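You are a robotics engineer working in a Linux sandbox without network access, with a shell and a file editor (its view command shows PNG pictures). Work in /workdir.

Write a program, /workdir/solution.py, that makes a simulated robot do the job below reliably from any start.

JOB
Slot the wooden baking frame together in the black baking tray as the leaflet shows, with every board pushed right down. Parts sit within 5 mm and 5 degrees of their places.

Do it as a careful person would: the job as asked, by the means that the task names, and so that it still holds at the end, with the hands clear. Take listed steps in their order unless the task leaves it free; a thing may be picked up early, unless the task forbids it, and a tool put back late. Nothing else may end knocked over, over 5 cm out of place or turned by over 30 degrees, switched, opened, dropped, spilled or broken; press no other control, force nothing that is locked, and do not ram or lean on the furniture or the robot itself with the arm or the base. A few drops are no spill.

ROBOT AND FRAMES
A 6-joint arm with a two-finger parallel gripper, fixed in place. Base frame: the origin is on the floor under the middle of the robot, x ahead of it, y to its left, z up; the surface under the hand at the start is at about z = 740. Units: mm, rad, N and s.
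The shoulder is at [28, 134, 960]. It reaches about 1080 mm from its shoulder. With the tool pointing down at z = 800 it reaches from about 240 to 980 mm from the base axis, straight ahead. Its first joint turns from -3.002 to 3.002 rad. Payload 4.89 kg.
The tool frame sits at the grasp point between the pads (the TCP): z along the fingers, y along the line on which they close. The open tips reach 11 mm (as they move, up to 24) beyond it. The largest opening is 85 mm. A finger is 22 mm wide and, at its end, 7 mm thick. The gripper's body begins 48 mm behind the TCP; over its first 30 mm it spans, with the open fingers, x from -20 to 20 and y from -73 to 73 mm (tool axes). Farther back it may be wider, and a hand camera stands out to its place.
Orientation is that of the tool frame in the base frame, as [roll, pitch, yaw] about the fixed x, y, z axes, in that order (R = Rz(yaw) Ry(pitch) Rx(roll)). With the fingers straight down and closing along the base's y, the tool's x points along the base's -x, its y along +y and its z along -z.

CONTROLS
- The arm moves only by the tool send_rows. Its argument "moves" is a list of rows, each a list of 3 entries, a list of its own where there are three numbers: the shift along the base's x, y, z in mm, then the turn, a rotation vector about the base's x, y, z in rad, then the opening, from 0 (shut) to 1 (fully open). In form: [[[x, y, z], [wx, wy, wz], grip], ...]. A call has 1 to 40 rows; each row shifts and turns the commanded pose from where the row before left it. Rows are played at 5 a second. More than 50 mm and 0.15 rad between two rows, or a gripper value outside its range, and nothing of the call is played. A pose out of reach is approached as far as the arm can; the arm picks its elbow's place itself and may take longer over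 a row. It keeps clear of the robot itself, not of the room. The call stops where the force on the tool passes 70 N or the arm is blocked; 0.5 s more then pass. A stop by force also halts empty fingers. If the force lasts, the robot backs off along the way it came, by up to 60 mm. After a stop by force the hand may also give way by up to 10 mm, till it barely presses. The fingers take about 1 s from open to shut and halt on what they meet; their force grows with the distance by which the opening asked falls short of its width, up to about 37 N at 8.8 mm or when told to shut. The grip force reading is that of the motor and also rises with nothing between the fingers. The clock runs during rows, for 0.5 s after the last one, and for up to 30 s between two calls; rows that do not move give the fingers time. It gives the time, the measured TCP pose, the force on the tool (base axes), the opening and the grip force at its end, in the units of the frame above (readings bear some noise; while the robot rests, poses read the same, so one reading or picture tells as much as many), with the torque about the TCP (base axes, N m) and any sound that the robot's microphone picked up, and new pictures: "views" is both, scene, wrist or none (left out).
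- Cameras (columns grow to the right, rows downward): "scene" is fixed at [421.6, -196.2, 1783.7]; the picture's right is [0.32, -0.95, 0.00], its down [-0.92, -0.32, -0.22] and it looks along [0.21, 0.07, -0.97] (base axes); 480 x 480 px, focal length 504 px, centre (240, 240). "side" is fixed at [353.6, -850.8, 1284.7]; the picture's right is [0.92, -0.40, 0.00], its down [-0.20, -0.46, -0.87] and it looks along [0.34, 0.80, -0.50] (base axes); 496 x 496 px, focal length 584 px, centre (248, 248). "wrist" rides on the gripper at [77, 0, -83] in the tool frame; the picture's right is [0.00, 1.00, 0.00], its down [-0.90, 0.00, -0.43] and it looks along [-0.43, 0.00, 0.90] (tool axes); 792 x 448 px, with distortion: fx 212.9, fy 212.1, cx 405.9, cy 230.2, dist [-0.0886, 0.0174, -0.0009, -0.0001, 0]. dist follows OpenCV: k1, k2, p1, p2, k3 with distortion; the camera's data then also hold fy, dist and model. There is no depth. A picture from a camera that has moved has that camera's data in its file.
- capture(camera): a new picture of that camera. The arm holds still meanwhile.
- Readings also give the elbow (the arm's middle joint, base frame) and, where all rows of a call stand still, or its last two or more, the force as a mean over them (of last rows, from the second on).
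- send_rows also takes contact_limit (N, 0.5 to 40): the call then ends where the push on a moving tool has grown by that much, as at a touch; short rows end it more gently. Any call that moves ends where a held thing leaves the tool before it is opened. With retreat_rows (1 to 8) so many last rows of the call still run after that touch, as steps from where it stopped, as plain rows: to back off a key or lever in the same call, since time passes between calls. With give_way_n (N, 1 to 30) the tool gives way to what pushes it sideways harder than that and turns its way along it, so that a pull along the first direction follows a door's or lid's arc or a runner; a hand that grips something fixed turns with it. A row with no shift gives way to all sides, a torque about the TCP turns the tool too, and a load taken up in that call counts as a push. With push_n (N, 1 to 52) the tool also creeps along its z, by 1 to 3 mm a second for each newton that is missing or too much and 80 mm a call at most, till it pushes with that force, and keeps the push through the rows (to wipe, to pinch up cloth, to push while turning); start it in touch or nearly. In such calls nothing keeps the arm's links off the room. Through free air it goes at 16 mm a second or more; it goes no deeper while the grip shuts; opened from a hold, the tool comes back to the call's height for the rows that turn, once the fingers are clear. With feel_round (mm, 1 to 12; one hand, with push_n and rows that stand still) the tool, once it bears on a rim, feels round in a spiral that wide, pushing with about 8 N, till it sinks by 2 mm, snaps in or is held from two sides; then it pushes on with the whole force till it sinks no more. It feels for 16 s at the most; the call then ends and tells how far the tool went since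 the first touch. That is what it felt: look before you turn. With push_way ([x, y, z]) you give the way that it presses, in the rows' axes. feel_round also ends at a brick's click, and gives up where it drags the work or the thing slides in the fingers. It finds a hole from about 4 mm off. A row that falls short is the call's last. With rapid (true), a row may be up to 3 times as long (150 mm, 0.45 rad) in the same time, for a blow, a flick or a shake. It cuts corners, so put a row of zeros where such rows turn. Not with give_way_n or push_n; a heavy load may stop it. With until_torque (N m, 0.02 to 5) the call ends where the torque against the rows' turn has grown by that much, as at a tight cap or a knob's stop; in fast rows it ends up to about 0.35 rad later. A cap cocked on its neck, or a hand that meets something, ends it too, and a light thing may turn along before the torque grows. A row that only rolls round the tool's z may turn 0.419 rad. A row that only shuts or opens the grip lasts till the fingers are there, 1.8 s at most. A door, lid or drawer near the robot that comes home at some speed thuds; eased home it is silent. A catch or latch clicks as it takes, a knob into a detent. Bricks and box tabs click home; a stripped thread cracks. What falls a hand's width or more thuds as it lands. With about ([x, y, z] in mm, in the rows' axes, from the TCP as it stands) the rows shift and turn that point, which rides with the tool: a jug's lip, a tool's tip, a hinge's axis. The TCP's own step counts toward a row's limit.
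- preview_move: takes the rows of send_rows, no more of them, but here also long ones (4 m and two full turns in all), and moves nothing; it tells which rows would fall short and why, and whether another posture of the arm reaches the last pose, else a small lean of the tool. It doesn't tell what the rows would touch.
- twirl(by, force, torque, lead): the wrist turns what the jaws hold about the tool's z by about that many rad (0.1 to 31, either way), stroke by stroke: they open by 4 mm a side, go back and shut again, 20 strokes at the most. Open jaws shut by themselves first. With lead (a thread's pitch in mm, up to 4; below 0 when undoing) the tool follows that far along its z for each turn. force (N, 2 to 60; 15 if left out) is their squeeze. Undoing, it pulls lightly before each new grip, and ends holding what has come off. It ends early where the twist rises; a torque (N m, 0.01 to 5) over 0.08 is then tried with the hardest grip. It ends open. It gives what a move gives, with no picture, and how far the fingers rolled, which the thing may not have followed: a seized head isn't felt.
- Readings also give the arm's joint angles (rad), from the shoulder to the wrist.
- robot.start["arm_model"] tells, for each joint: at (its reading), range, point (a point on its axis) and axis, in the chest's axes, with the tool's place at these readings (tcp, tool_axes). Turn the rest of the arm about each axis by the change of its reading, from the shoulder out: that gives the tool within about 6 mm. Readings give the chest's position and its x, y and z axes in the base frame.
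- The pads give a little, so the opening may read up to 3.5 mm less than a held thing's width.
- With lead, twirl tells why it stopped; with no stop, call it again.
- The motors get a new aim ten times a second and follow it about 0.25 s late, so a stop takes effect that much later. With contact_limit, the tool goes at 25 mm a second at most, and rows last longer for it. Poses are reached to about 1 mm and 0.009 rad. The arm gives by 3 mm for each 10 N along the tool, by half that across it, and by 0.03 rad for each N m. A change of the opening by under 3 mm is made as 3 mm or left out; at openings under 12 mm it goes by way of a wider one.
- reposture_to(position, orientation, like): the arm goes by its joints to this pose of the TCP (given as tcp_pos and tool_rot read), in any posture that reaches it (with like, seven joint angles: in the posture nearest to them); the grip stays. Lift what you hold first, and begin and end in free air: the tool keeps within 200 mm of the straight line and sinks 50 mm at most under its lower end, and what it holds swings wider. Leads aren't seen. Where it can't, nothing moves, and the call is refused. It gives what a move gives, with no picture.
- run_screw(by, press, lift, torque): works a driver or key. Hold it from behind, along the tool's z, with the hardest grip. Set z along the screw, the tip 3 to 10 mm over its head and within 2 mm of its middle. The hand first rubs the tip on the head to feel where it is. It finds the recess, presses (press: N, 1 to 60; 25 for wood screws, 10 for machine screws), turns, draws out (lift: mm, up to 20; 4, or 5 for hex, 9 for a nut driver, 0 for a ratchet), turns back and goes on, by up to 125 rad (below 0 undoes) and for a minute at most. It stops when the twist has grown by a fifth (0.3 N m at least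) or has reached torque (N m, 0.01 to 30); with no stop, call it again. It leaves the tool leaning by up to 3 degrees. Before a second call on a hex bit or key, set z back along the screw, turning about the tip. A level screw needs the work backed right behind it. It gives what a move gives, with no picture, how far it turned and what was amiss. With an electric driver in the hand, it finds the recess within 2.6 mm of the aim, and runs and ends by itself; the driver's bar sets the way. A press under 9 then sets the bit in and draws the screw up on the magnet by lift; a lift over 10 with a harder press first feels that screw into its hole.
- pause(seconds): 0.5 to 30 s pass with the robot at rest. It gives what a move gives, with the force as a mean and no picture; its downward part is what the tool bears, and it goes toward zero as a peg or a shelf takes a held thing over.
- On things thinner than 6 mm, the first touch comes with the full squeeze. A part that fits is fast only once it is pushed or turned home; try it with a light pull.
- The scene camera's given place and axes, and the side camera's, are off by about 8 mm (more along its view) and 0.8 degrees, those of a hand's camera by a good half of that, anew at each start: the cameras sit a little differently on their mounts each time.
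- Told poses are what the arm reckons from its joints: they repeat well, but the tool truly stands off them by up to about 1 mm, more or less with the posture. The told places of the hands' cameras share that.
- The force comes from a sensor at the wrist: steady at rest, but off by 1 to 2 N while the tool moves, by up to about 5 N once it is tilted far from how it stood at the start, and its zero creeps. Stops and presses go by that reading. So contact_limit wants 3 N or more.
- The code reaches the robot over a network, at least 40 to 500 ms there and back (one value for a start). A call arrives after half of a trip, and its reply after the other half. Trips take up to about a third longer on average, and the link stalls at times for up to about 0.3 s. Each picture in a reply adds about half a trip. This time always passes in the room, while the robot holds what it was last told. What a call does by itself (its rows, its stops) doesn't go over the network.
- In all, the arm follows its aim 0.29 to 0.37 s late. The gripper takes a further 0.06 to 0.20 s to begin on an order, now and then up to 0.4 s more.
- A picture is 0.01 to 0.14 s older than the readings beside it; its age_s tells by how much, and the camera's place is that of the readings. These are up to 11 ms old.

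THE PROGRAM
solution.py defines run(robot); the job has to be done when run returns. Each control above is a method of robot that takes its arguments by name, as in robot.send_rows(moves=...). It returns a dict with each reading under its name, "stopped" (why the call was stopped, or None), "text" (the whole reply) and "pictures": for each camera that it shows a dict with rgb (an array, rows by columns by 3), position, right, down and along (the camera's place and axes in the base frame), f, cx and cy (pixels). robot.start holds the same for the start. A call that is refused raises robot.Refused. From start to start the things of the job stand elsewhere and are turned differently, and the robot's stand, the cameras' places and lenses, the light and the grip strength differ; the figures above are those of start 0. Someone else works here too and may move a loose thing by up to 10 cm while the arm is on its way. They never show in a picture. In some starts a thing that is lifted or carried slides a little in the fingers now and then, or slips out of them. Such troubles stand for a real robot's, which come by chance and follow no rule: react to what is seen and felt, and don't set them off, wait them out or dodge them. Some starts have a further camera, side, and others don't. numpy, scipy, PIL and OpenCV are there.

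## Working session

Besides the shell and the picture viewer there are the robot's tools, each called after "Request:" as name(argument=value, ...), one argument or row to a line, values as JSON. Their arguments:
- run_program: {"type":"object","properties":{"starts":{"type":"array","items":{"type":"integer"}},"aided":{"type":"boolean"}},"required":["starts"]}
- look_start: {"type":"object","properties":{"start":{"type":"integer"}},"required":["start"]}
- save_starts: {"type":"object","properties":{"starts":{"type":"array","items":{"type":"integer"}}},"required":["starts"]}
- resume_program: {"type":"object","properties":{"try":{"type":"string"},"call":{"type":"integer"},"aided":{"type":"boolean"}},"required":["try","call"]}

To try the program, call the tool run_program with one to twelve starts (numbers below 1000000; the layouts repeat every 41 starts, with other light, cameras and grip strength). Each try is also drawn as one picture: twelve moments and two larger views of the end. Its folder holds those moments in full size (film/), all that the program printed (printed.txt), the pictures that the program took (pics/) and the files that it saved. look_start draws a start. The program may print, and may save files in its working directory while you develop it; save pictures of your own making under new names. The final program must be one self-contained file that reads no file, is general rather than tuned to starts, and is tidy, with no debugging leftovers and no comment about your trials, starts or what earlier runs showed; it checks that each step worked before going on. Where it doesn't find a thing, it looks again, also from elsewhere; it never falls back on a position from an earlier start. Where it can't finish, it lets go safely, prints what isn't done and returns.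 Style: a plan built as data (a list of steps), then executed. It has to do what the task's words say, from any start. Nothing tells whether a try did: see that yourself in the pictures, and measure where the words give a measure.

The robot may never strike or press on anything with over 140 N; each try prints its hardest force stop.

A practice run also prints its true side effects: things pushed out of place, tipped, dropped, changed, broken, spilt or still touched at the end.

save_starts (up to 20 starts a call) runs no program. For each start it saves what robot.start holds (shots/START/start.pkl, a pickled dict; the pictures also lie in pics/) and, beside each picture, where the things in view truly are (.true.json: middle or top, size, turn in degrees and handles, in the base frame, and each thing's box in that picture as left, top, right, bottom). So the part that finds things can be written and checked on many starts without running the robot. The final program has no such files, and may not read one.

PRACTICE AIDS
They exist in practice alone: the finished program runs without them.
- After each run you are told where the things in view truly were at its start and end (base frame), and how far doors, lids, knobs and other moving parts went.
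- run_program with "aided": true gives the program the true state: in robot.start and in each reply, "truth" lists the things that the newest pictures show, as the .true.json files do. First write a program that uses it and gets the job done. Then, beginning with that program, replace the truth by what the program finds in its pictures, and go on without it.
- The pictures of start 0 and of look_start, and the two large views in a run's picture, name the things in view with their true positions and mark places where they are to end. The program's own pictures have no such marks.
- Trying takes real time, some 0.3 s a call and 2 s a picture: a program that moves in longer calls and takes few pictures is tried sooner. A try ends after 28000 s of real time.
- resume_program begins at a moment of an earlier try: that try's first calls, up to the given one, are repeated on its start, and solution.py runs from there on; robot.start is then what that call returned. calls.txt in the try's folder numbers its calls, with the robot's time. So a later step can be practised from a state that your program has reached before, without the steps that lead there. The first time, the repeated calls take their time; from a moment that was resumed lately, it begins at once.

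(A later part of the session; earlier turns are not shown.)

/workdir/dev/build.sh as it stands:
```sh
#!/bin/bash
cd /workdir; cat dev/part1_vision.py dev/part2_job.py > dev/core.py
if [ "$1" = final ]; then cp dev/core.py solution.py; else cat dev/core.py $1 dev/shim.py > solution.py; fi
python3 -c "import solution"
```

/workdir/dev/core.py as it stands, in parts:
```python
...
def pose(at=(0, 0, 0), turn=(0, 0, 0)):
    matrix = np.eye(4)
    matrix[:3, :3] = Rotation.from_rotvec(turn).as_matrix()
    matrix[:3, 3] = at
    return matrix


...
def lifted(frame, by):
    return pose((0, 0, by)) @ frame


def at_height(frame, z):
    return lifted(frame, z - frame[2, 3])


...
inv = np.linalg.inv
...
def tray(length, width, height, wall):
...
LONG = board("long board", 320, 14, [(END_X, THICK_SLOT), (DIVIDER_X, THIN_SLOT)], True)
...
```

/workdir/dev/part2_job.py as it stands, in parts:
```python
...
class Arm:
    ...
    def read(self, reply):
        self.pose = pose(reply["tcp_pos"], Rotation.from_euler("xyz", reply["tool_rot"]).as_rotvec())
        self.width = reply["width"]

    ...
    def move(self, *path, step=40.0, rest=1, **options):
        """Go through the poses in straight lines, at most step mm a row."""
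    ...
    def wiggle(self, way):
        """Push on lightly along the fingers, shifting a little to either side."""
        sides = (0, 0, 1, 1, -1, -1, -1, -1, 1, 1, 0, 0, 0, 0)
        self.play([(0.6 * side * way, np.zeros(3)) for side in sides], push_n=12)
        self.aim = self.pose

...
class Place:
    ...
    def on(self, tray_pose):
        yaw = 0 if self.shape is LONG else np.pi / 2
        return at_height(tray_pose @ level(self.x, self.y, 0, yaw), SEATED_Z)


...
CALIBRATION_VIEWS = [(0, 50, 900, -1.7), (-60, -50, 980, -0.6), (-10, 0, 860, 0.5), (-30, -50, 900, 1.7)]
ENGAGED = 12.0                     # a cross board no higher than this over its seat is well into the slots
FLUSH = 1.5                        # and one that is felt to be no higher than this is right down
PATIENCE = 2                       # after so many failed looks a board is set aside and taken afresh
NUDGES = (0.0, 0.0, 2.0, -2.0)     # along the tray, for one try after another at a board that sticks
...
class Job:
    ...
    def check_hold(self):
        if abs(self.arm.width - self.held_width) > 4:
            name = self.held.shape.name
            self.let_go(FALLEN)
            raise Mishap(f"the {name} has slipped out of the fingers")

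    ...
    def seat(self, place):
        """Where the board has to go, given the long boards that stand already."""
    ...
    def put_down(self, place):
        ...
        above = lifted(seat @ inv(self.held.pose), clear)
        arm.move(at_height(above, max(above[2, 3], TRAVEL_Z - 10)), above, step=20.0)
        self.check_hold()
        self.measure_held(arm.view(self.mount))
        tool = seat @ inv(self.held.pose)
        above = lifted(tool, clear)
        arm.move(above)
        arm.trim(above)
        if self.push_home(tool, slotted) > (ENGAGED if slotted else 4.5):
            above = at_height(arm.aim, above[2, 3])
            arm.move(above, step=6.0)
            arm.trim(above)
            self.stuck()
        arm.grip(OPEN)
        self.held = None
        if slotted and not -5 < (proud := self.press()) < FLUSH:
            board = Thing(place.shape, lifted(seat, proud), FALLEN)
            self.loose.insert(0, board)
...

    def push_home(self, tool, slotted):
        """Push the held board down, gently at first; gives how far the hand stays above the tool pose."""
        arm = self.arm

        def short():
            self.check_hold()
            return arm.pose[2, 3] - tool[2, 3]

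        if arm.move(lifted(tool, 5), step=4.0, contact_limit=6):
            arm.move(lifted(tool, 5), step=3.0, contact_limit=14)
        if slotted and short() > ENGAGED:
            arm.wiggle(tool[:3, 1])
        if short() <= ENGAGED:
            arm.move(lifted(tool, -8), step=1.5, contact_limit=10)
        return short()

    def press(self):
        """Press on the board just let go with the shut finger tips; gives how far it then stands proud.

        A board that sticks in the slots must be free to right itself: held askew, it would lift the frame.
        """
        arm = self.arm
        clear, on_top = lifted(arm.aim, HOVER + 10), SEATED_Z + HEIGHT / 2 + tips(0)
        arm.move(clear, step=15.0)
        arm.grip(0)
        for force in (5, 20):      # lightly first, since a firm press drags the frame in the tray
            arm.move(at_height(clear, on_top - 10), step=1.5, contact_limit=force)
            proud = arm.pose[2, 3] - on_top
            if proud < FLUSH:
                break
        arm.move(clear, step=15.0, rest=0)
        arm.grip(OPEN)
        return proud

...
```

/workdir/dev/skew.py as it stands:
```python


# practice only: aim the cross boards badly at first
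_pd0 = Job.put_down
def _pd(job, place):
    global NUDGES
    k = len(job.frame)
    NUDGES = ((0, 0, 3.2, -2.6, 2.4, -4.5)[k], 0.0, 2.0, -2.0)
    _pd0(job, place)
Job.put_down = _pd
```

Request:
run_program(
  starts=[20008,20012,20013,20019,20022,146],
  aided=true,
)

```text
start 20008: the program ran to its end; ended at 309 s after 159 calls; force stops 0; side effects: none; picture: runs/045_start20008/film.png
truly, at the start (base frame, mm): black baking tray middle [719.0, -71.0, 748.0], turned 171.0 degrees; long board middle [715.0, 265.0, 775.0], turned -10.0 degrees; end board middle [614.0, -374.0, 775.0], turned -90.0 degrees; thin divider middle [550.0, -374.0, 775.0], turned -90.0 degrees; long board middle [704.0, 202.0, 775.0], turned -10.0 degrees; end board middle [742.0, -373.0, 775.0], turned -90.0 degrees; thin divider middle [678.0, -373.0, 775.0], turned -90.0 degrees; drying stand middle [709.0, 233.0, 751.0], turned -10.0 degrees
truly, at the end (base frame, mm): black baking tray middle [719.0, -71.0, 748.0], turned 171.0 degrees; long board middle [712.0, -130.0, 773.0], turned -9.0 degrees; end board middle [851.0, -91.0, 773.0], turned -98.0 degrees; thin divider middle [763.0, -77.0, 773.0], turned -98.0 degrees; long board middle [728.0, -11.0, 773.0], turned -9.0 degrees; end board middle [590.0, -50.0, 773.0], turned -98.0 degrees; thin divider middle [677.0, -64.0, 773.0], turned -98.0 degrees; drying stand middle [709.0, 233.0, 751.0], turned -10.0 degrees; baking frame leaflet middle [1021.0, -123.0, 873.0], turned -93.0 degrees; drying stand middle [646.0, -374.0, 751.0], turned -90.0 degrees
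The frame stands in the tray, with every board right down.

start 20012: the program ran to its end; ended at 315 s after 156 calls; force stops 0; side effects: none; picture: runs/045_start20012/film.png
truly, at the start (base frame, mm): black baking tray middle [588.0, -51.0, 748.0], turned 90.0 degrees; long board middle [648.0, 228.0, 775.0], turned -2.0 degrees; end board middle [619.0, -451.0, 775.0], turned -100.0 degrees; thin divider middle [556.0, -440.0, 775.0], turned -100.0 degrees; long board middle [646.0, 164.0, 775.0], turned -2.0 degrees; end board middle [745.0, -472.0, 775.0], turned -100.0 degrees; thin divider middle [682.0, -462.0, 775.0], turned -100.0 degrees; drying stand middle [647.0, 196.0, 751.0], turned -2.0 degrees
truly, at the end (base frame, mm): black baking tray middle [588.0, -51.0, 748.0], turned 90.0 degrees; long board middle [530.0, -50.0, 773.0], turned -90.0 degrees; end board middle [589.0, -182.0, 773.0], turned -180.0 degrees; thin divider middle [590.0, -94.0, 773.0], turned -180.0 degrees; long board middle [650.0, -50.0, 773.0], turned -90.0 degrees; end board middle [591.0, 82.0, 773.0], turned -180.0 degrees; thin divider middle [591.0, -6.0, 773.0], turned -180.0 degrees; drying stand middle [647.0, 196.0, 751.0], turned -1.0 degrees; baking frame leaflet middle [939.0, -160.0, 873.0], turned -81.0 degrees
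The frame stands in the tray, with every board right down.

start 20013: the program ran to its end; ended at 335 s after 152 calls; force stops 0; side effects: none; picture: runs/045_start20013/film.png
truly, at the start (base frame, mm): black baking tray middle [619.0, -84.0, 748.0], turned -26.0 degrees; long board middle [719.0, 240.0, 775.0], turned 12.0 degrees; end board middle [536.0, -425.0, 775.0], turned -94.0 degrees; thin divider middle [472.0, -420.0, 775.0], turned -94.0 degrees; long board middle [733.0, 177.0, 775.0], turned 12.0 degrees; end board middle [664.0, -434.0, 775.0], turned -94.0 degrees; thin divider middle [600.0, -430.0, 775.0], turned -94.0 degrees; drying stand middle [568.0, -427.0, 751.0], turned -94.0 degrees
truly, at the end (base frame, mm): black baking tray middle [619.0, -84.0, 748.0], turned -26.0 degrees; long board middle [593.0, -137.0, 773.0], turned -26.0 degrees; end board middle [738.0, -140.0, 773.0], turned -116.0 degrees; thin divider middle [659.0, -102.0, 773.0], turned -115.0 degrees; long board middle [645.0, -29.0, 773.0], turned -26.0 degrees; end board middle [500.0, -25.0, 773.0], turned -115.0 degrees; thin divider middle [580.0, -64.0, 773.0], turned -116.0 degrees; drying stand middle [726.0, 209.0, 751.0], turned 12.0 degrees; baking frame leaflet middle [952.0, -114.0, 873.0], turned -97.0 degrees; drying stand middle [568.0, -427.0, 751.0], turned -94.0 degrees
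The frame stands in the tray, with every board right down.

start 20019: the program ran to its end; ended at 307 s after 160 calls; force stops 0; side effects: none; picture: runs/045_start20019/film.png
truly, at the start (base frame, mm): black baking tray middle [765.0, -125.0, 748.0], turned 1.0 degrees; long board middle [820.0, 132.0, 775.0], turned -15.0 degrees; end board middle [773.0, -363.0, 775.0], turned -84.0 degrees; thin divider middle [709.0, -370.0, 775.0], turned -84.0 degrees; long board middle [804.0, 71.0, 775.0], turned -15.0 degrees; end board middle [900.0, -349.0, 775.0], turned -84.0 degrees; thin divider middle [836.0, -356.0, 775.0], turned -84.0 degrees; drying stand middle [812.0, 101.0, 751.0], turned -15.0 degrees
truly, at the end (base frame, mm): black baking tray middle [765.0, -125.0, 748.0], turned 1.0 degrees; long board middle [764.0, -65.0, 773.0], turned 2.0 degrees; end board middle [633.0, -128.0, 773.0], turned -88.0 degrees; thin divider middle [721.0, -127.0, 773.0], turned -88.0 degrees; long board middle [767.0, -185.0, 773.0], turned 2.0 degrees; end board middle [897.0, -121.0, 773.0], turned -89.0 degrees; thin divider middle [810.0, -124.0, 773.0], turned -89.0 degrees; drying stand middle [805.0, -360.0, 751.0], turned -83.0 degrees; drying stand middle [812.0, 101.0, 751.0], turned -15.0 degrees; baking frame leaflet middle [1114.0, -181.0, 873.0], turned -85.0 degrees
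The frame stands in the tray, with every board right down.

start 20022: the program ran to its end; ended at 299 s after 151 calls; force stops 0; side effects: none; picture: runs/045_start20022/film.png
truly, at the start (base frame, mm): black baking tray middle [658.0, -71.0, 748.0], turned 159.0 degrees; long board middle [731.0, 296.0, 775.0], turned 12.0 degrees; end board middle [567.0, -373.0, 775.0], turned -74.0 degrees; thin divider middle [506.0, -391.0, 775.0], turned -74.0 degrees; long board middle [744.0, 233.0, 775.0], turned 12.0 degrees; end board middle [690.0, -338.0, 775.0], turned -74.0 degrees; thin divider middle [629.0, -356.0, 775.0], turned -74.0 degrees; drying stand middle [738.0, 264.0, 751.0], turned 12.0 degrees
truly, at the end (base frame, mm): black baking tray middle [658.0, -71.0, 748.0], turned 159.0 degrees; long board middle [637.0, -126.0, 773.0], turned -21.0 degrees; end board middle [783.0, -117.0, 773.0], turned -111.0 degrees; thin divider middle [700.0, -85.0, 773.0], turned -112.0 degrees; long board middle [681.0, -14.0, 773.0], turned -21.0 degrees; end board middle [536.0, -23.0, 773.0], turned -111.0 degrees; thin divider middle [618.0, -55.0, 773.0], turned -112.0 degrees; baking frame leaflet middle [975.0, -93.0, 873.0], turned -92.0 degrees; drying stand middle [738.0, 264.0, 751.0], turned 12.0 degrees; drying stand middle [598.0, -364.0, 751.0], turned -74.0 degrees
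The frame stands in the tray, with every board right down.

start 146: the program ran to its end; ended at 327 s after 171 calls; force stops 0; side effects: none; picture: runs/045_start146/film.png
truly, at the start (base frame, mm): black baking tray middle [768.0, -74.0, 748.0], turned 135.0 degrees; long board middle [839.0, 248.0, 775.0], turned 0.0 degrees; end board middle [779.0, -405.0, 775.0], turned -106.0 degrees; thin divider middle [718.0, -388.0, 775.0], turned -106.0 degrees; long board middle [839.0, 184.0, 775.0], turned 0.0 degrees; end board middle [903.0, -440.0, 775.0], turned -106.0 degrees; thin divider middle [841.0, -422.0, 775.0], turned -106.0 degrees; drying stand middle [839.0, 216.0, 751.0], turned 0.0 degrees
truly, at the end (base frame, mm): black baking tray middle [768.0, -74.0, 748.0], turned 135.0 degrees; long board middle [727.0, -118.0, 773.0], turned -45.0 degrees; end board middle [863.0, -168.0, 773.0], turned -135.0 degrees; thin divider middle [801.0, -106.0, 773.0], turned -135.0 degrees; long board middle [812.0, -33.0, 773.0], turned -45.0 degrees; end board middle [676.0, 18.0, 773.0], turned -135.0 degrees; thin divider middle [739.0, -44.0, 773.0], turned -135.0 degrees; baking frame leaflet middle [1082.0, -111.0, 873.0], turned -94.0 degrees; drying stand middle [839.0, 216.0, 751.0], turned 0.0 degrees; drying stand middle [810.0, -415.0, 751.0], turned -106.0 degrees
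The frame stands in the tray, with every board right down.
```

```bash
cd /workdir; python3 dev/t_drift.py 045; grep -h "'contact_limit': \(5\|20\)}" runs/045*/log.txt | sed "s/.*'contact_limit': \([0-9]*\)} -> /\1 /" | cut -c1-62 | awk '{print $1,$4,$8,$11}' | tr '\n' ';'; dev/build.sh dev/skew.py
```

```text
045 6
 mean [[0.4, 0.3], [0.5, 0.4], [0.7, 0.6], [0.7, 0.4], [1.0, 0.3], [1.0, 0.3]]
 sd   [[0.6, 0.8], [0.6, 0.9], [0.6, 0.8], [0.6, 0.7], [0.6, 0.9], [0.6, 0.9]]
5 825.9] 0.5] STOP;5 826.1] 0.3] STOP;5 825.9] 0.3] STOP;5 825.9] 1.2] STOP;5 825.6] 0.8] STOP;5 825.6] 0.7] STOP;5 825.7] 0.7] STOP;5 825.8] 0.9] STOP;5 825.5] 1.2] STOP;5 825.7] 0.2] STOP;5 825.7] -0.1] STOP;5 825.8] -0.2] STOP;5 825.6] 0.6] STOP;5 825.6] 0.1] STOP;5 825.8] 0.5] STOP;5 825.8] 0.7] STOP;5 825.5] 0.2] STOP;5 825.4] 0.4] STOP;5 825.3] 0.9] STOP;5 825.5] 0.7] STOP;5 825.9] 0.7] STOP;5 825.8] 0.1] STOP;5 826.0] 0.2] STOP;5 825.9] 0.3] STOP;
```

Request:
run_program(
  starts=[135,3003,147],
  aided=true,
)

```text
start 135: the program ran to its end; ended at 493 s after 227 calls; force stops 0; side effects: none; picture: runs/046_start135/film.png
truly, at the start (base frame, mm): black baking tray middle [740.0, -87.0, 748.0], turned -91.0 degrees; long board middle [721.0, 268.0, 775.0], turned 26.0 degrees; end board middle [734.0, -426.0, 775.0], turned -121.0 degrees; thin divider middle [680.0, -393.0, 775.0], turned -121.0 degrees; long board middle [749.0, 211.0, 775.0], turned 26.0 degrees; end board middle [844.0, -492.0, 775.0], turned -121.0 degrees; thin divider middle [789.0, -459.0, 775.0], turned -121.0 degrees; drying stand middle [735.0, 239.0, 751.0], turned 26.0 degrees
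truly, at the end (base frame, mm): black baking tray middle [741.0, -87.0, 748.0], turned -91.0 degrees; long board middle [801.0, -87.0, 773.0], turned 89.0 degrees; end board middle [739.0, -219.0, 773.0], turned 179.0 degrees; thin divider middle [740.0, -130.0, 773.0], turned 179.0 degrees; long board middle [681.0, -86.0, 773.0], turned 89.0 degrees; end board middle [742.0, 45.0, 773.0], turned 179.0 degrees; thin divider middle [741.0, -42.0, 773.0], turned 179.0 degrees; baking frame leaflet middle [1044.0, -129.0, 873.0], turned -85.0 degrees; drying stand middle [735.0, 239.0, 751.0], turned 26.0 degrees; drying stand middle [760.0, -441.0, 751.0], turned -121.0 degrees
slot in the first end board: the end board does not go right down
slot in the second divider: the thin divider does not go right down
The frame stands in the tray, with every board right down.

start 3003: the program ran to its end; ended at 697 s after 342 calls; force stops 0; side effects: none; picture: runs/046_start3003/film.png
truly, at the start (base frame, mm): black baking tray middle [757.0, -53.0, 748.0], turned -99.0 degrees; long board middle [828.0, 297.0, 775.0], turned 8.0 degrees; end board middle [752.0, -405.0, 775.0], turned -75.0 degrees; thin divider middle [690.0, -421.0, 775.0], turned -75.0 degrees; long board middle [836.0, 233.0, 775.0], turned 8.0 degrees; end board middle [876.0, -372.0, 775.0], turned -75.0 degrees; thin divider middle [814.0, -388.0, 775.0], turned -75.0 degrees; drying stand middle [783.0, -397.0, 751.0], turned -75.0 degrees
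truly, at the end (base frame, mm): black baking tray middle [761.0, -53.0, 748.0], turned -98.0 degrees; long board middle [705.0, -43.0, 773.0], turned 82.0 degrees; end board middle [745.0, -182.0, 773.0], turned -8.0 degrees; thin divider middle [758.0, -95.0, 773.0], turned -8.0 degrees; long board middle [823.0, -60.0, 773.0], turned 82.0 degrees; end board middle [783.0, 79.0, 773.0], turned -8.0 degrees; thin divider middle [770.0, -8.0, 773.0], turned -8.0 degrees; baking frame leaflet middle [1122.0, 49.0, 873.0], turned -88.0 degrees; drying stand middle [832.0, 265.0, 751.0], turned 8.0 degrees; drying stand middle [783.0, -397.0, 751.0], turned -75.0 degrees
slot in the second divider: the thin divider does not go right down
slot in the second divider: the thin divider does not go right down
slot in the second divider: the thin divider does not go right down
slot in the second divider: the thin divider does not go right down
slot in the second divider: the thin divider does not go right down
The frame stands in the tray, with every board right down.

start 147: the program ran to its end; ended at 520 s after 259 calls; force stops 0; side effects: none; picture: runs/046_start147/film.png
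truly, at the start (base frame, mm): black baking tray middle [732.0, -134.0, 748.0], turned 126.0 degrees; long board middle [802.0, 219.0, 775.0], turned -1.0 degrees; end board middle [739.0, -451.0, 775.0], turned -106.0 degrees; thin divider middle [678.0, -434.0, 775.0], turned -106.0 degrees; long board middle [801.0, 155.0, 775.0], turned -1.0 degrees; end board middle [862.0, -486.0, 775.0], turned -106.0 degrees; thin divider middle [801.0, -469.0, 775.0], turned -106.0 degrees
truly, at the end (base frame, mm): black baking tray middle [733.0, -135.0, 748.0], turned 126.0 degrees; long board middle [686.0, -169.0, 773.0], turned -54.0 degrees; end board middle [812.0, -240.0, 773.0], turned -143.0 degrees; thin divider middle [760.0, -169.0, 773.0], turned -143.0 degrees; long board middle [782.0, -97.0, 773.0], turned -54.0 degrees; end board middle [656.0, -27.0, 773.0], turned -143.0 degrees; thin divider middle [708.0, -98.0, 773.0], turned -143.0 degrees; baking frame leaflet middle [1058.0, -91.0, 873.0], turned -91.0 degrees; drying stand middle [802.0, 187.0, 751.0], turned -1.0 degrees; drying stand middle [770.0, -460.0, 751.0], turned -105.0 degrees
slot in the first end board: the end board does not go right down
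slot in the first divider: the thin divider does not go right down
slot in the second divider: the thin divider does not go right down
The frame stands in the tray, with every board right down.
```

```bash
cd /workdir; n=$(grep -n "== put_down" runs/046_start3003/log.txt | tail -6 | head -1 | cut -d: -f1); sed -n "$n,\$p" runs/046_start3003/log.txt | grep -A14 "== put_down\|  held" | grep "put_down\|held\|tray (\|TRUTH\|cl\|contact_limit\|push_n\|PRINT" | sed "s/{'contact_limit': \([0-9]*\)}/cl\1/; s/the force on the tool changed.*//; s/dryin([^)]*) *//g; s/ [pr]-\?0\.[0-9]*//g" | cut -c1-250 | head -90
```

```text
== put_down ['thin divider']
     TRUTH thin (752 -94 877 y-9 t1)
   held (-1.5 0.3 -1.2 y-0.02) 0.84
   tray (755.6 -52.5 747.8 y81.25) 0.99 l(1.3 -2.5 -0.4 y0.02)0.82 l(2.7 -3.4 -0.2 y0.07)0.81 e(-2.5 -2.6 -0.0 y0.53)0.76 e(-2.7 -2.2 -0.1 y0.46)0.75 t(-3.0 -2.2 -0.0 y0.45)0.79
     TRUTH thin (753 -99 841 y-8 t1)
   held (-1.2 0.5 -1.0 y0.00) 0.87
  #152 t292 n18 d[0.0, 0.0, -61.0] cl6 -> [752.3, -100.0, 818.8] F [0.7, 1.1, 2.6] w 8.8 STOP in row 13: 
  #153 t294 n10 d[0.2, 0.4, -21.8] cl14 -> [752.3, -100.0, 818.8] F [0.6, 1.6, 3.0] w 8.8 STOP in row 5: 
  #154 t298 n14 d[0.0, 0.0, 0.0] {'push_n': 12} -> [752.5, -100.1, 818.7] F [-1.6, 2.2, 11.8] w 8.8  
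PRINT slot in the second divider: the thin divider does not go right down
     TRUTH long (819 -61 773 y81 t0) thin (712 277 1132 y0 t0)
== put_down ['thin divider']
     TRUTH thin (753 -95 877 y-8 t0)
   held (-1.8 0.6 -2.6 y0.20) 0.87
   tray (755.6 -52.1 747.8 y81.34) 0.99 l(1.1 -2.8 -0.4 y-0.02)0.84 l(2.4 -3.6 -0.1 y-0.02)0.78 e(-2.8 -2.5 -0.1 y0.43)0.77 e(0.4 -2.0 -0.2 y0.31)0.67 t(-3.2 -2.1 -0.0 y0.41)0.83
     TRUTH thin (755 -95 842 y-8 t0)
   held (-1.4 0.4 -1.7 y-0.01) 0.87
  #181 t358 n18 d[0.0, 0.0, -61.0] cl6 -> [753.1, -95.1, 799.3] F [-2.7, 1.8, 4.4] w 8.8  
  #182 t360 n11 d[0.0, 0.0, -13.0] cl10 -> [752.5, -94.8, 795.2] F [-3.8, 2.8, 3.5] w 8.8 STOP in row 8: 
  #186 t370 n23 d[0.0, 0.0, -30.2] cl5 -> [753.3, -95.0, 830.7] F [0.7, 0.9, 1.2] w 0.0 STOP in row 15: 
  #187 t372 n12 d[-0.8, 0.2, -14.7] cl20 -> [753.2, -95.0, 830.7] F [-0.4, 1.0, 2.4] w 0.0 STOP in row 9: 
  #190 t377 n2 d[-0.1, 0.4, -9.5] cl10 -> [752.9, -95.2, 836.2] F [1.0, 1.1, 1.3] w 38.1  
  #192 t381 n11 d[0.0, 0.0, -41.0] cl6 -> [752.2, -94.0, 795.1] F [0.5, 0.7, 0.7] w 38.1  
== put_down ['thin divider']
     TRUTH thin (752 -95 877 y-8 t0)
   held (-1.5 0.7 -2.5 y-0.06) 0.82
   tray (755.7 -52.1 747.8 y81.30) 0.99 l(1.9 -3.0 -0.4 y-0.00)0.87 l(2.8 -3.6 -0.3 y0.11)0.85 e(-2.8 -2.3 -0.2 y0.43)0.80 e(0.4 -2.1 -0.2 y0.32)0.66 t(-3.0 -2.2 0.0 y0.43)0.84
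     TRUTH thin (754 -94 841 y-8 t0)
   held (-2.0 1.0 -2.9 y-0.12) 0.88
  #221 t439 n18 d[0.0, 0.0, -61.0] cl6 -> [754.4, -93.3, 844.3] F [-0.4, 0.8, 0.7] w 8.8 STOP in row 7: 
  #222 t442 n18 d[0.4, 0.2, -45.4] cl14 -> [754.3, -93.7, 816.9] F [-1.7, -0.6, 2.4] w 8.8 STOP in row 14: 
  #223 t446 n14 d[0.0, 0.0, 0.0] {'push_n': 12} -> [754.5, -93.5, 801.9] F [-2.5, -1.0, 2.4] w 9.1  
  #224 t448 n13 d[0.3, 0.4, -16.0] cl10 -> [754.7, -93.2, 796.1] F [-0.2, 1.3, 1.4] w 9.1 STOP in row 7: 
  #228 t457 n23 d[0.0, 0.0, -31.1] cl5 -> [754.8, -92.5, 830.8] F [0.8, 1.5, 0.9] w 0.0 STOP in row 15: 
  #229 t460 n12 d[-0.1, -0.7, -14.8] cl20 -> [754.7, -92.7, 830.7] F [0.9, 1.6, 3.6] w 0.0 STOP in row 8: 
== put_down ['thin divider']
     TRUTH thin (756 -92 877 y171 t0)
   held (-1.0 0.5 -0.8 y0.00) 0.79
   tray (757.6 -51.2 747.8 y81.56) 1.0 l(2.9 -3.1 -0.4 y0.03)0.86 l(2.9 -3.5 -0.3 y-0.06)0.82 e(-2.9 -2.9 -0.3 y-0.12)0.77 e(0.2 -2.6 -0.2 y-0.06)0.66 t(-3.1 -2.8 -0.1 y-0.08)0.82
     TRUTH thin (757 -95 840 y171 t0)
   held (-1.2 0.8 -1.2 y-0.07) 0.87
  #260 t524 n18 d[0.0, 0.0, -61.0] cl6 -> [756.0, -94.5, 843.5] F [-1.9, 1.1, -0.8] w 8.8 STOP in row 7: 
  #261 t528 n18 d[-0.4, -0.8, -46.3] cl14 -> [755.9, -94.5, 799.8] F [-4.9, 2.0, 5.4] w 8.8  
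  #262 t530 n11 d[0.0, 0.0, -13.0] cl10 -> [755.5, -94.5, 794.5] F [0.6, 1.1, 2.1] w 8.8 STOP in row 8: 
  #266 t540 n22 d[0.0, 0.0, -29.5] cl5 -> [755.9, -94.9, 830.9] F [0.9, 1.2, 1.0] w 0.0 STOP in row 14: 
  #267 t542 n12 d[-0.4, 0.4, -14.9] cl20 -> [755.7, -95.0, 830.9] F [0.3, 1.0, 2.8] w 0.0 STOP in row 9: 
  #270 t547 n2 d[-1.0, 0.2, -8.6] cl10 -> [755.3, -94.0, 836.5] F [0.5, 1.0, 0.5] w 38.1  
== put_down ['thin divider']
     TRUTH thin (756 -95 877 y-8 t0)
   held (-1.9 0.7 -1.8 y0.03) 0.88
   tray (758.9 -51.9 747.8 y81.82) 1.0 l(1.8 -3.1 -0.3 y-0.01)0.89 l(2.3 -3.7 -0.1 y-0.06)0.84 e(-3.0 -2.8 -0.1 y0.04)0.77 e(0.5 -2.3 -0.2 y0.01)0.67 t(-3.2 -2.7 -0.1 y0.08)0.79
     TRUTH thin (757 -100 841 y-8 t0)
   held (-1.6 0.4 -1.4 y0.08) 0.9
  #302 t612 n18 d[0.0, 0.0, -61.0] cl6 -> [756.6, -98.6, 818.7] F [-0.2, 1.4, 1.4] w 8.8 STOP in row 13: 
  #303 t614 n10 d[0.6, -0.4, -21.3] cl14 -> [756.6, -98.7, 818.7] F [-0.3, 1.6, 1.9] w 8.8 STOP in row 5: 
  #304 t617 n14 d[0.0, 0.0, 0.0] {'push_n': 12} -> [756.9, -98.8, 818.6] F [-2.4, 2.4, 11.3] w 8.8  
PRINT slot in the second divider: the thin divider does not go right down
     TRUTH long (705 -43 773 y82 t0) thin (712 275 1132 y0 t0)
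== put_down ['thin divider']
     TRUTH thin (757 -94 877 y-8 t0)
   held (-0.6 0.6 -1.6 y-0.02) 0.82
   tray (759.1 -51.8 747.8 y81.84) 0.99 l(1.7 -3.1 -0.4 y-0.00)0.90 l(2.0 -3.8 -0.3 y-0.02)0.81 e(-3.1 -2.6 -0.2 y0.01)0.77 e(-3.0 -2.2 -0.3 y-0.03)0.78 t(-3.2 -2.5 -0.1 y0.05)0.80
     TRUTH thin (758 -95 841 y-8 t0)
   held (-0.7 0.5 -1.3 y-0.01) 0.87
  #330 t673 n18 d[0.0, 0.0, -61.0] cl6 -> [756.9, -94.2, 815.9] F [0.2, 0.5, 0.0] w 8.8 STOP in row 14: 
  #331 t676 n9 d[0.2, -0.4, -18.6] cl14 -> [756.5, -94.2, 799.2] F [-2.2, 1.2, 3.7] w 8.8  
  #332 t678 n11 d[0.0, 0.0, -13.0] cl10 -> [755.9, -94.5, 794.8] F [-0.5, 0.6, 1.3] w 8.8 STOP in row 8: 
  #336 t688 n22 d[0.0, 0.0, -29.8] cl5 -> [757.2, -94.5, 830.6] F [1.1, 0.6, 0.9] w 0.0 STOP in row 13: 
  #337 t691 n12 d[-1.3, 0.0, -14.6] cl20 -> [756.3, -94.6, 825.4] F [0.5, 0.6, 1.7] w 0.0 STOP in row 12: 
     TRUTH black(761 -53 748 y-98 t0) end b(745 -182 773 y-8 t0) end b(783 79 773 y-8 t0) thin (758 -95 773 y-8 t0) thin (770 -8 773 y-8 t0)
```

```bash
cd /workdir; python3 - <<'E'
p='dev/part2_job.py'; s=open(p).read()
def rep(a,b):
    global s
    assert s.count(a)==1,(a,s.count(a)); s=s.replace(a,b)
rep('''        if self.push_home(tool, slotted) > (ENGAGED if slotted else 4.5):
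''','''        if slotted:
            seat[:3, 3] = place.on(self.tray.pose)[:3, 3]
        if self.push_home(tool, seat @ inv(self.held.pose)) > (ENGAGED if slotted else 4.5):
''')
a=s.index('    def push_home('); b=s.index('    def press(self)')
s=s[:a]+'''    def push_home(self, entry, home):
        """Push the held board down, gently at first; gives how far the hand stays above the pose home.

        It goes in over the pose entry, and comes over home before it is as low as the tray's rim:
        in this way a cross board draws the frame to the middle of the tray.
        """
        arm = self.arm

        def short():
            self.check_hold()
            return arm.pose[2, 3] - home[2, 3]

        if arm.move(lifted(entry, OVER_RIM), step=4.0, contact_limit=6):
            arm.move(lifted(entry, OVER_RIM), step=3.0, contact_limit=14)
        if self.held.shape is not LONG and short() > ENGAGED:
            arm.wiggle(entry[:3, 1])
        if short() <= ENGAGED:
            arm.move(at_height(home, arm.aim[2, 3]), lifted(home, -8), step=1.5, contact_limit=10)
        return short()

'''+s[b:]
rep('''ENGAGED = 12.0                     # a cross board no higher than this over its seat is well into the slots
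FLUSH = 1.5                        # and one that is felt to be no higher than this is right down
''','''OVER_RIM = 15.0                    # so high over its seat a board clears the tray's rim
ENGAGED = 18.0                     # a cross board no higher than this is well into the slots
FLUSH = 1.5                        # and one that is felt to be no higher than this is right down
''')
open(p,'w').write(s)
E
dev/build.sh dev/skew.py
```

```text
(no output)
```

Request:
run_program(
  starts=[135,3003,147,9009],
  aided=true,
)

```text
start 135: the program ran to its end; ended at 493 s after 225 calls; force stops 0; side effects: none; picture: runs/047_start135/film.png
truly, at the start (base frame, mm): black baking tray middle [740.0, -87.0, 748.0], turned -91.0 degrees; long board middle [721.0, 268.0, 775.0], turned 26.0 degrees; end board middle [734.0, -426.0, 775.0], turned -121.0 degrees; thin divider middle [680.0, -393.0, 775.0], turned -121.0 degrees; long board middle [749.0, 211.0, 775.0], turned 26.0 degrees; end board middle [844.0, -492.0, 775.0], turned -121.0 degrees; thin divider middle [789.0, -459.0, 775.0], turned -121.0 degrees; drying stand middle [735.0, 239.0, 751.0], turned 26.0 degrees
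truly, at the end (base frame, mm): black baking tray middle [741.0, -87.0, 748.0], turned -91.0 degrees; long board middle [801.0, -88.0, 773.0], turned 89.0 degrees; end board middle [738.0, -219.0, 773.0], turned 179.0 degrees; thin divider middle [740.0, -131.0, 773.0], turned 179.0 degrees; long board middle [681.0, -85.0, 773.0], turned 89.0 degrees; end board middle [743.0, 45.0, 773.0], turned 179.0 degrees; thin divider middle [741.0, -43.0, 773.0], turned 178.0 degrees; baking frame leaflet middle [1044.0, -129.0, 873.0], turned -85.0 degrees; drying stand middle [735.0, 239.0, 751.0], turned 26.0 degrees; drying stand middle [759.0, -441.0, 751.0], turned -121.0 degrees
slot in the first end board: the end board does not go right down
slot in the second divider: the thin divider does not go right down
The frame stands in the tray, with every board right down.

start 3003: the program ran to its end; ended at 502 s after 246 calls; force stops 0; side effects: none; picture: runs/047_start3003/film.png
truly, at the start (base frame, mm): black baking tray middle [757.0, -53.0, 748.0], turned -99.0 degrees; long board middle [828.0, 297.0, 775.0], turned 8.0 degrees; end board middle [752.0, -405.0, 775.0], turned -75.0 degrees; thin divider middle [690.0, -421.0, 775.0], turned -75.0 degrees; long board middle [836.0, 233.0, 775.0], turned 8.0 degrees; end board middle [876.0, -372.0, 775.0], turned -75.0 degrees; thin divider middle [814.0, -388.0, 775.0], turned -75.0 degrees; drying stand middle [783.0, -397.0, 751.0], turned -75.0 degrees
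truly, at the end (base frame, mm): black baking tray middle [757.0, -53.0, 748.0], turned -99.0 degrees; long board middle [699.0, -44.0, 773.0], turned 81.0 degrees; end board middle [737.0, -183.0, 773.0], turned 171.0 degrees; thin divider middle [751.0, -97.0, 773.0], turned -9.0 degrees; long board middle [817.0, -62.0, 773.0], turned 81.0 degrees; end board middle [779.0, 78.0, 773.0], turned -9.0 degrees; thin divider middle [765.0, -9.0, 773.0], turned -9.0 degrees; baking frame leaflet middle [1122.0, 49.0, 873.0], turned -88.0 degrees; drying stand middle [832.0, 265.0, 751.0], turned 8.0 degrees; drying stand middle [783.0, -397.0, 751.0], turned -75.0 degrees
stand the second long board in the tray: the long board does not go right down
slot in the second end board: the end board does not go right down
slot in the second divider: the thin divider does not go right down
The frame stands in the tray, with every board right down.

start 147: the program ran to its end; ended at 467 s after 233 calls; force stops 0; side effects: none; picture: runs/047_start147/film.png
truly, at the start (base frame, mm): black baking tray middle [732.0, -134.0, 748.0], turned 126.0 degrees; long board middle [802.0, 219.0, 775.0], turned -1.0 degrees; end board middle [739.0, -451.0, 775.0], turned -106.0 degrees; thin divider middle [678.0, -434.0, 775.0], turned -106.0 degrees; long board middle [801.0, 155.0, 775.0], turned -1.0 degrees; end board middle [862.0, -486.0, 775.0], turned -106.0 degrees; thin divider middle [801.0, -469.0, 775.0], turned -106.0 degrees
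truly, at the end (base frame, mm): black baking tray middle [733.0, -134.0, 748.0], turned 126.0 degrees; long board middle [684.0, -169.0, 773.0], turned -54.0 degrees; end board middle [811.0, -239.0, 773.0], turned -143.0 degrees; thin divider middle [759.0, -169.0, 773.0], turned -143.0 degrees; long board middle [781.0, -97.0, 773.0], turned -54.0 degrees; end board middle [654.0, -27.0, 773.0], turned -143.0 degrees; thin divider middle [707.0, -97.0, 773.0], turned -143.0 degrees; baking frame leaflet middle [1058.0, -91.0, 873.0], turned -91.0 degrees; drying stand middle [802.0, 187.0, 751.0], turned -1.0 degrees; drying stand middle [769.0, -459.0, 751.0], turned -106.0 degrees
slot in the first end board: the end board does not go right down
slot in the second divider: the thin divider does not go right down
The frame stands in the tray, with every board right down.

start 9009: the program ran to its end; ended at 369 s after 183 calls; force stops 0; side effects: none; picture: runs/047_start9009/film.png
truly, at the start (base frame, mm): black baking tray middle [669.0, -83.0, 748.0], turned 159.0 degrees; long board middle [711.0, 190.0, 775.0], turned 4.0 degrees; end board middle [665.0, -376.0, 775.0], turned -92.0 degrees; thin divider middle [601.0, -374.0, 775.0], turned -92.0 degrees; long board middle [715.0, 126.0, 775.0], turned 4.0 degrees; end board middle [793.0, -382.0, 775.0], turned -92.0 degrees; thin divider middle [729.0, -379.0, 775.0], turned -92.0 degrees; drying stand middle [697.0, -378.0, 751.0], turned -92.0 degrees
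truly, at the end (base frame, mm): black baking tray middle [670.0, -83.0, 748.0], turned 159.0 degrees; long board middle [649.0, -140.0, 773.0], turned -21.0 degrees; end board middle [793.0, -130.0, 773.0], turned -110.0 degrees; thin divider middle [711.0, -99.0, 773.0], turned -110.0 degrees; long board middle [691.0, -27.0, 773.0], turned -21.0 degrees; end board middle [546.0, -36.0, 773.0], turned -110.0 degrees; thin divider middle [628.0, -68.0, 773.0], turned -110.0 degrees; drying stand middle [713.0, 158.0, 751.0], turned 4.0 degrees; baking frame leaflet middle [1030.0, -53.0, 873.0], turned -90.0 degrees; drying stand middle [697.0, -378.0, 751.0], turned -92.0 degrees
slot in the second divider: the thin divider does not go right down
The frame stands in the tray, with every board right down.
```

```bash
cd /workdir; n=$(grep -n "PRINT stand the second" runs/047_start3003/log.txt | head -1 | cut -d: -f1); sed -n "$((n-24)),$((n+3))p" runs/047_start3003/log.txt | sed "s/{'contact_limit': \([0-9]*\)}/cl\1/; s/the force on the tool changed.*//; s/dryin([^)]*) *//g" | cut -c1-200; grep -h "'contact_limit': 10}" runs/047*/log.txt | grep "d\[[^]]*, -2[0-9]\.[0-9]\]" | sed "s/.*d\[/[/; s/{'contact_limit': \([0-9]*\)}//; s/the force on the tool changed.*//" | cut -c1-110
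```

```text
  #36 capture wrist
  #37 t77 n2 d[0.2, 0.0, 0.1] cl10 -> [834.7, 233.8, 833.2] F [0.7, 1.0, 1.1] w 38.5  
  #38 t78 n2 d[0.0, 0.9, 0.0]  -> [834.8, 235.0, 833.1] F [0.3, 1.2, 1.1] w 38.5  
  #39 t81 n11 d[0.0, -0.1, -41.0] cl6 -> [834.9, 235.0, 792.0] F [0.9, 0.1, 0.9] w 38.5  
  #40 t83 n4 d[0.0, 0.0, 0.0]  -> [834.8, 235.0, 792.1] F [0.7, 0.3, 1.4] w 14.0  
   grasped (835.0 234.7 774.5 y7.74 p0.03 r-0.08)
  #41 t84 n4 d[0.0, 0.0, 25.0]  -> [834.4, 234.9, 816.2] F [0.3, 1.6, -0.4] w 14.0  
== put_down ['long board']
  #42 t90 n27 d[-25.1, -331.2, 77.5]  -> [809.6, -95.8, 893.7] F [0.5, 0.5, -0.6] w 14.0  
  #43 capture wrist
     TRUTH long (810 -95 877 y81 t0)
   held (3.1 1.5 0.3 y-0.09 p-0.00 r-0.04) 0.73
   tray (755.7 -52.5 747.8 y81.21 p0.00 r-0.00) 0.94 l(-0.1 0.0 -0.2 y-0.26 p0.01 r0.17)0.65
  #44 t94 n8 d[6.0, 31.0, -84.3]  -> [815.6, -65.4, 809.6] F [1.0, 0.9, -0.5] w 14.0  
  #45 capture wrist
     TRUTH long (816 -65 793 y81 t0)
   held (4.1 1.5 -0.1 y-0.15 p0.00 r-0.07) 0.81
  #46 t95 n2 d[-0.2, -1.0, 0.5]  -> [815.5, -66.4, 810.4] F [0.6, 1.1, -0.8] w 14.0  
  #47 t96 n2 d[0.0, 0.0, 0.7]  -> [815.6, -66.4, 810.8] F [1.1, 1.2, -1.2] w 14.0  
  #48 t98 n3 d[0.0, 0.0, -5.0] cl6 -> [815.7, -66.3, 805.2] F [0.8, 0.4, -0.2] w 14.0  
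  #49 t101 n18 d[0.0, 0.0, -23.0] cl10 -> [816.2, -66.7, 796.1] F [1.1, 1.0, 1.0] w 14.0 STOP in row 13: 
  #50 t103 n5 d[0.0, 0.0, 15.0]  -> [815.6, -66.3, 810.6] F [1.6, 0.7, -1.1] w 14.0  
  #51 t104 n2 d[0.6, 0.0, 0.0]  -> [815.6, -66.2, 811.0] F [1.0, 0.4, -0.6] w 14.0  
  #52 t105 n2 d[0.6, 0.0, 0.0]  -> [816.6, -66.8, 810.6] F [0.6, 0.5, -1.0] w 14.0  
PRINT stand the second long board in the tray: the long board does not go right down
== set_aside []
  #53 t111 n25 d[-103.9, 342.9, 338.9]  -> [713.0, 276.6, 1149.9] F [0.2, 1.0, -1.2] w 14.0  
  #54 capture wrist
[0.0, 0.0, -23.0]  -> [680.2, -87.0, 789.5] F [-0.4, 0.8, 0.5] w 14.0 STOP in row 18: 
[0.0, 0.0, -23.0]  -> [799.0, -91.9, 789.7] F [0.2, -0.2, -0.1] w 14.0 STOP in row 18: 
[0.3, 2.0, -23.0]  -> [742.0, 45.5, 790.9] F [-1.0, 0.2, 2.7] w 14.0 STOP in row 20: 
[-0.1, -0.1, -23.0]  -> [741.0, -43.0, 790.5] F [-0.1, -1.1, 6.4] w 8.8  
[-0.7, 0.0, -23.0]  -> [739.5, -130.9, 790.6] F [-2.0, 0.4, 7.3] w 8.8  
[0.0, 0.0, -23.0]  -> [683.8, -170.7, 790.1] F [-1.7, 0.3, 4.7] w 14.1 STOP in row 16: 
[0.0, 0.0, -23.0]  -> [779.1, -99.5, 790.4] F [-0.2, 0.1, 0.3] w 14.1 STOP in row 17: 
[0.8, -0.5, -23.0]  -> [652.3, -29.5, 790.8] F [0.2, -0.2, 0.6] w 14.1 STOP in row 17: 
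[-0.5, 0.6, -23.0]  -> [810.5, -241.8, 788.4] F [0.2, -0.1, 0.9] w 14.1 STOP in row 18: 
[0.9, -0.9, -23.0]  -> [705.7, -98.0, 790.1] F [-1.4, 0.6, 6.4] w 8.7  
[0.4, -2.2, -23.0]  -> [757.5, -169.7, 791.6] F [0.0, 0.1, 1.2] w 8.7 STOP in row 19: 
[0.0, 0.0, -23.0]  -> [698.0, -45.1, 790.2] F [0.9, 0.9, 0.4] w 14.0 STOP in row 16: 
[0.0, 0.0, -23.0]  -> [816.2, -66.7, 796.1] F [1.1, 1.0, 1.0] w 14.0 STOP in row 13: 
[0.0, 0.0, -23.0]  -> [816.9, -64.0, 789.1] F [1.2, 0.8, 1.1] w 14.0 STOP in row 17: 
[-0.7, -0.7, -23.0]  -> [735.4, -184.0, 790.9] F [0.5, 0.8, 0.8] w 14.0 STOP in row 18: 
[-1.6, -1.3, -23.0]  -> [750.3, -96.2, 791.5] F [0.5, 1.8, 2.0] w 8.8 STOP in row 19: 
[0.0, 0.0, -23.0]  -> [648.0, -139.3, 791.3] F [0.0, -0.6, -0.6] w 14.1 STOP in row 16: 
[0.0, 0.0, -23.0]  -> [691.3, -28.2, 790.7] F [1.3, -0.7, 0.4] w 14.1 STOP in row 16: 
[3.0, -0.9, -23.0]  -> [545.6, -36.0, 790.9] F [0.6, -0.7, 1.1] w 14.1 STOP in row 20: 
[3.1, -1.1, -23.0]  -> [628.5, -67.1, 790.3] F [0.7, -0.7, -0.2] w 8.8 STOP in row 20: 
[1.1, -0.4, -23.0]  -> [711.8, -98.5, 794.2] F [-0.3, -0.1, -0.3] w 8.8 STOP in row 18: 
```

```bash
cd /workdir; dev/build.sh final; awk 'length>120{print FILENAME": "FNR}' solution.py; cp solution.py dev/final_v048.py; cp dev/part2_job.py dev/part2_v048.bak; tail -3 solution.py
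```

```text
                print("Not done:", "; ".join(step.words for step in due))
                return
    print("The frame stands in the tray, with every board right down.")
```

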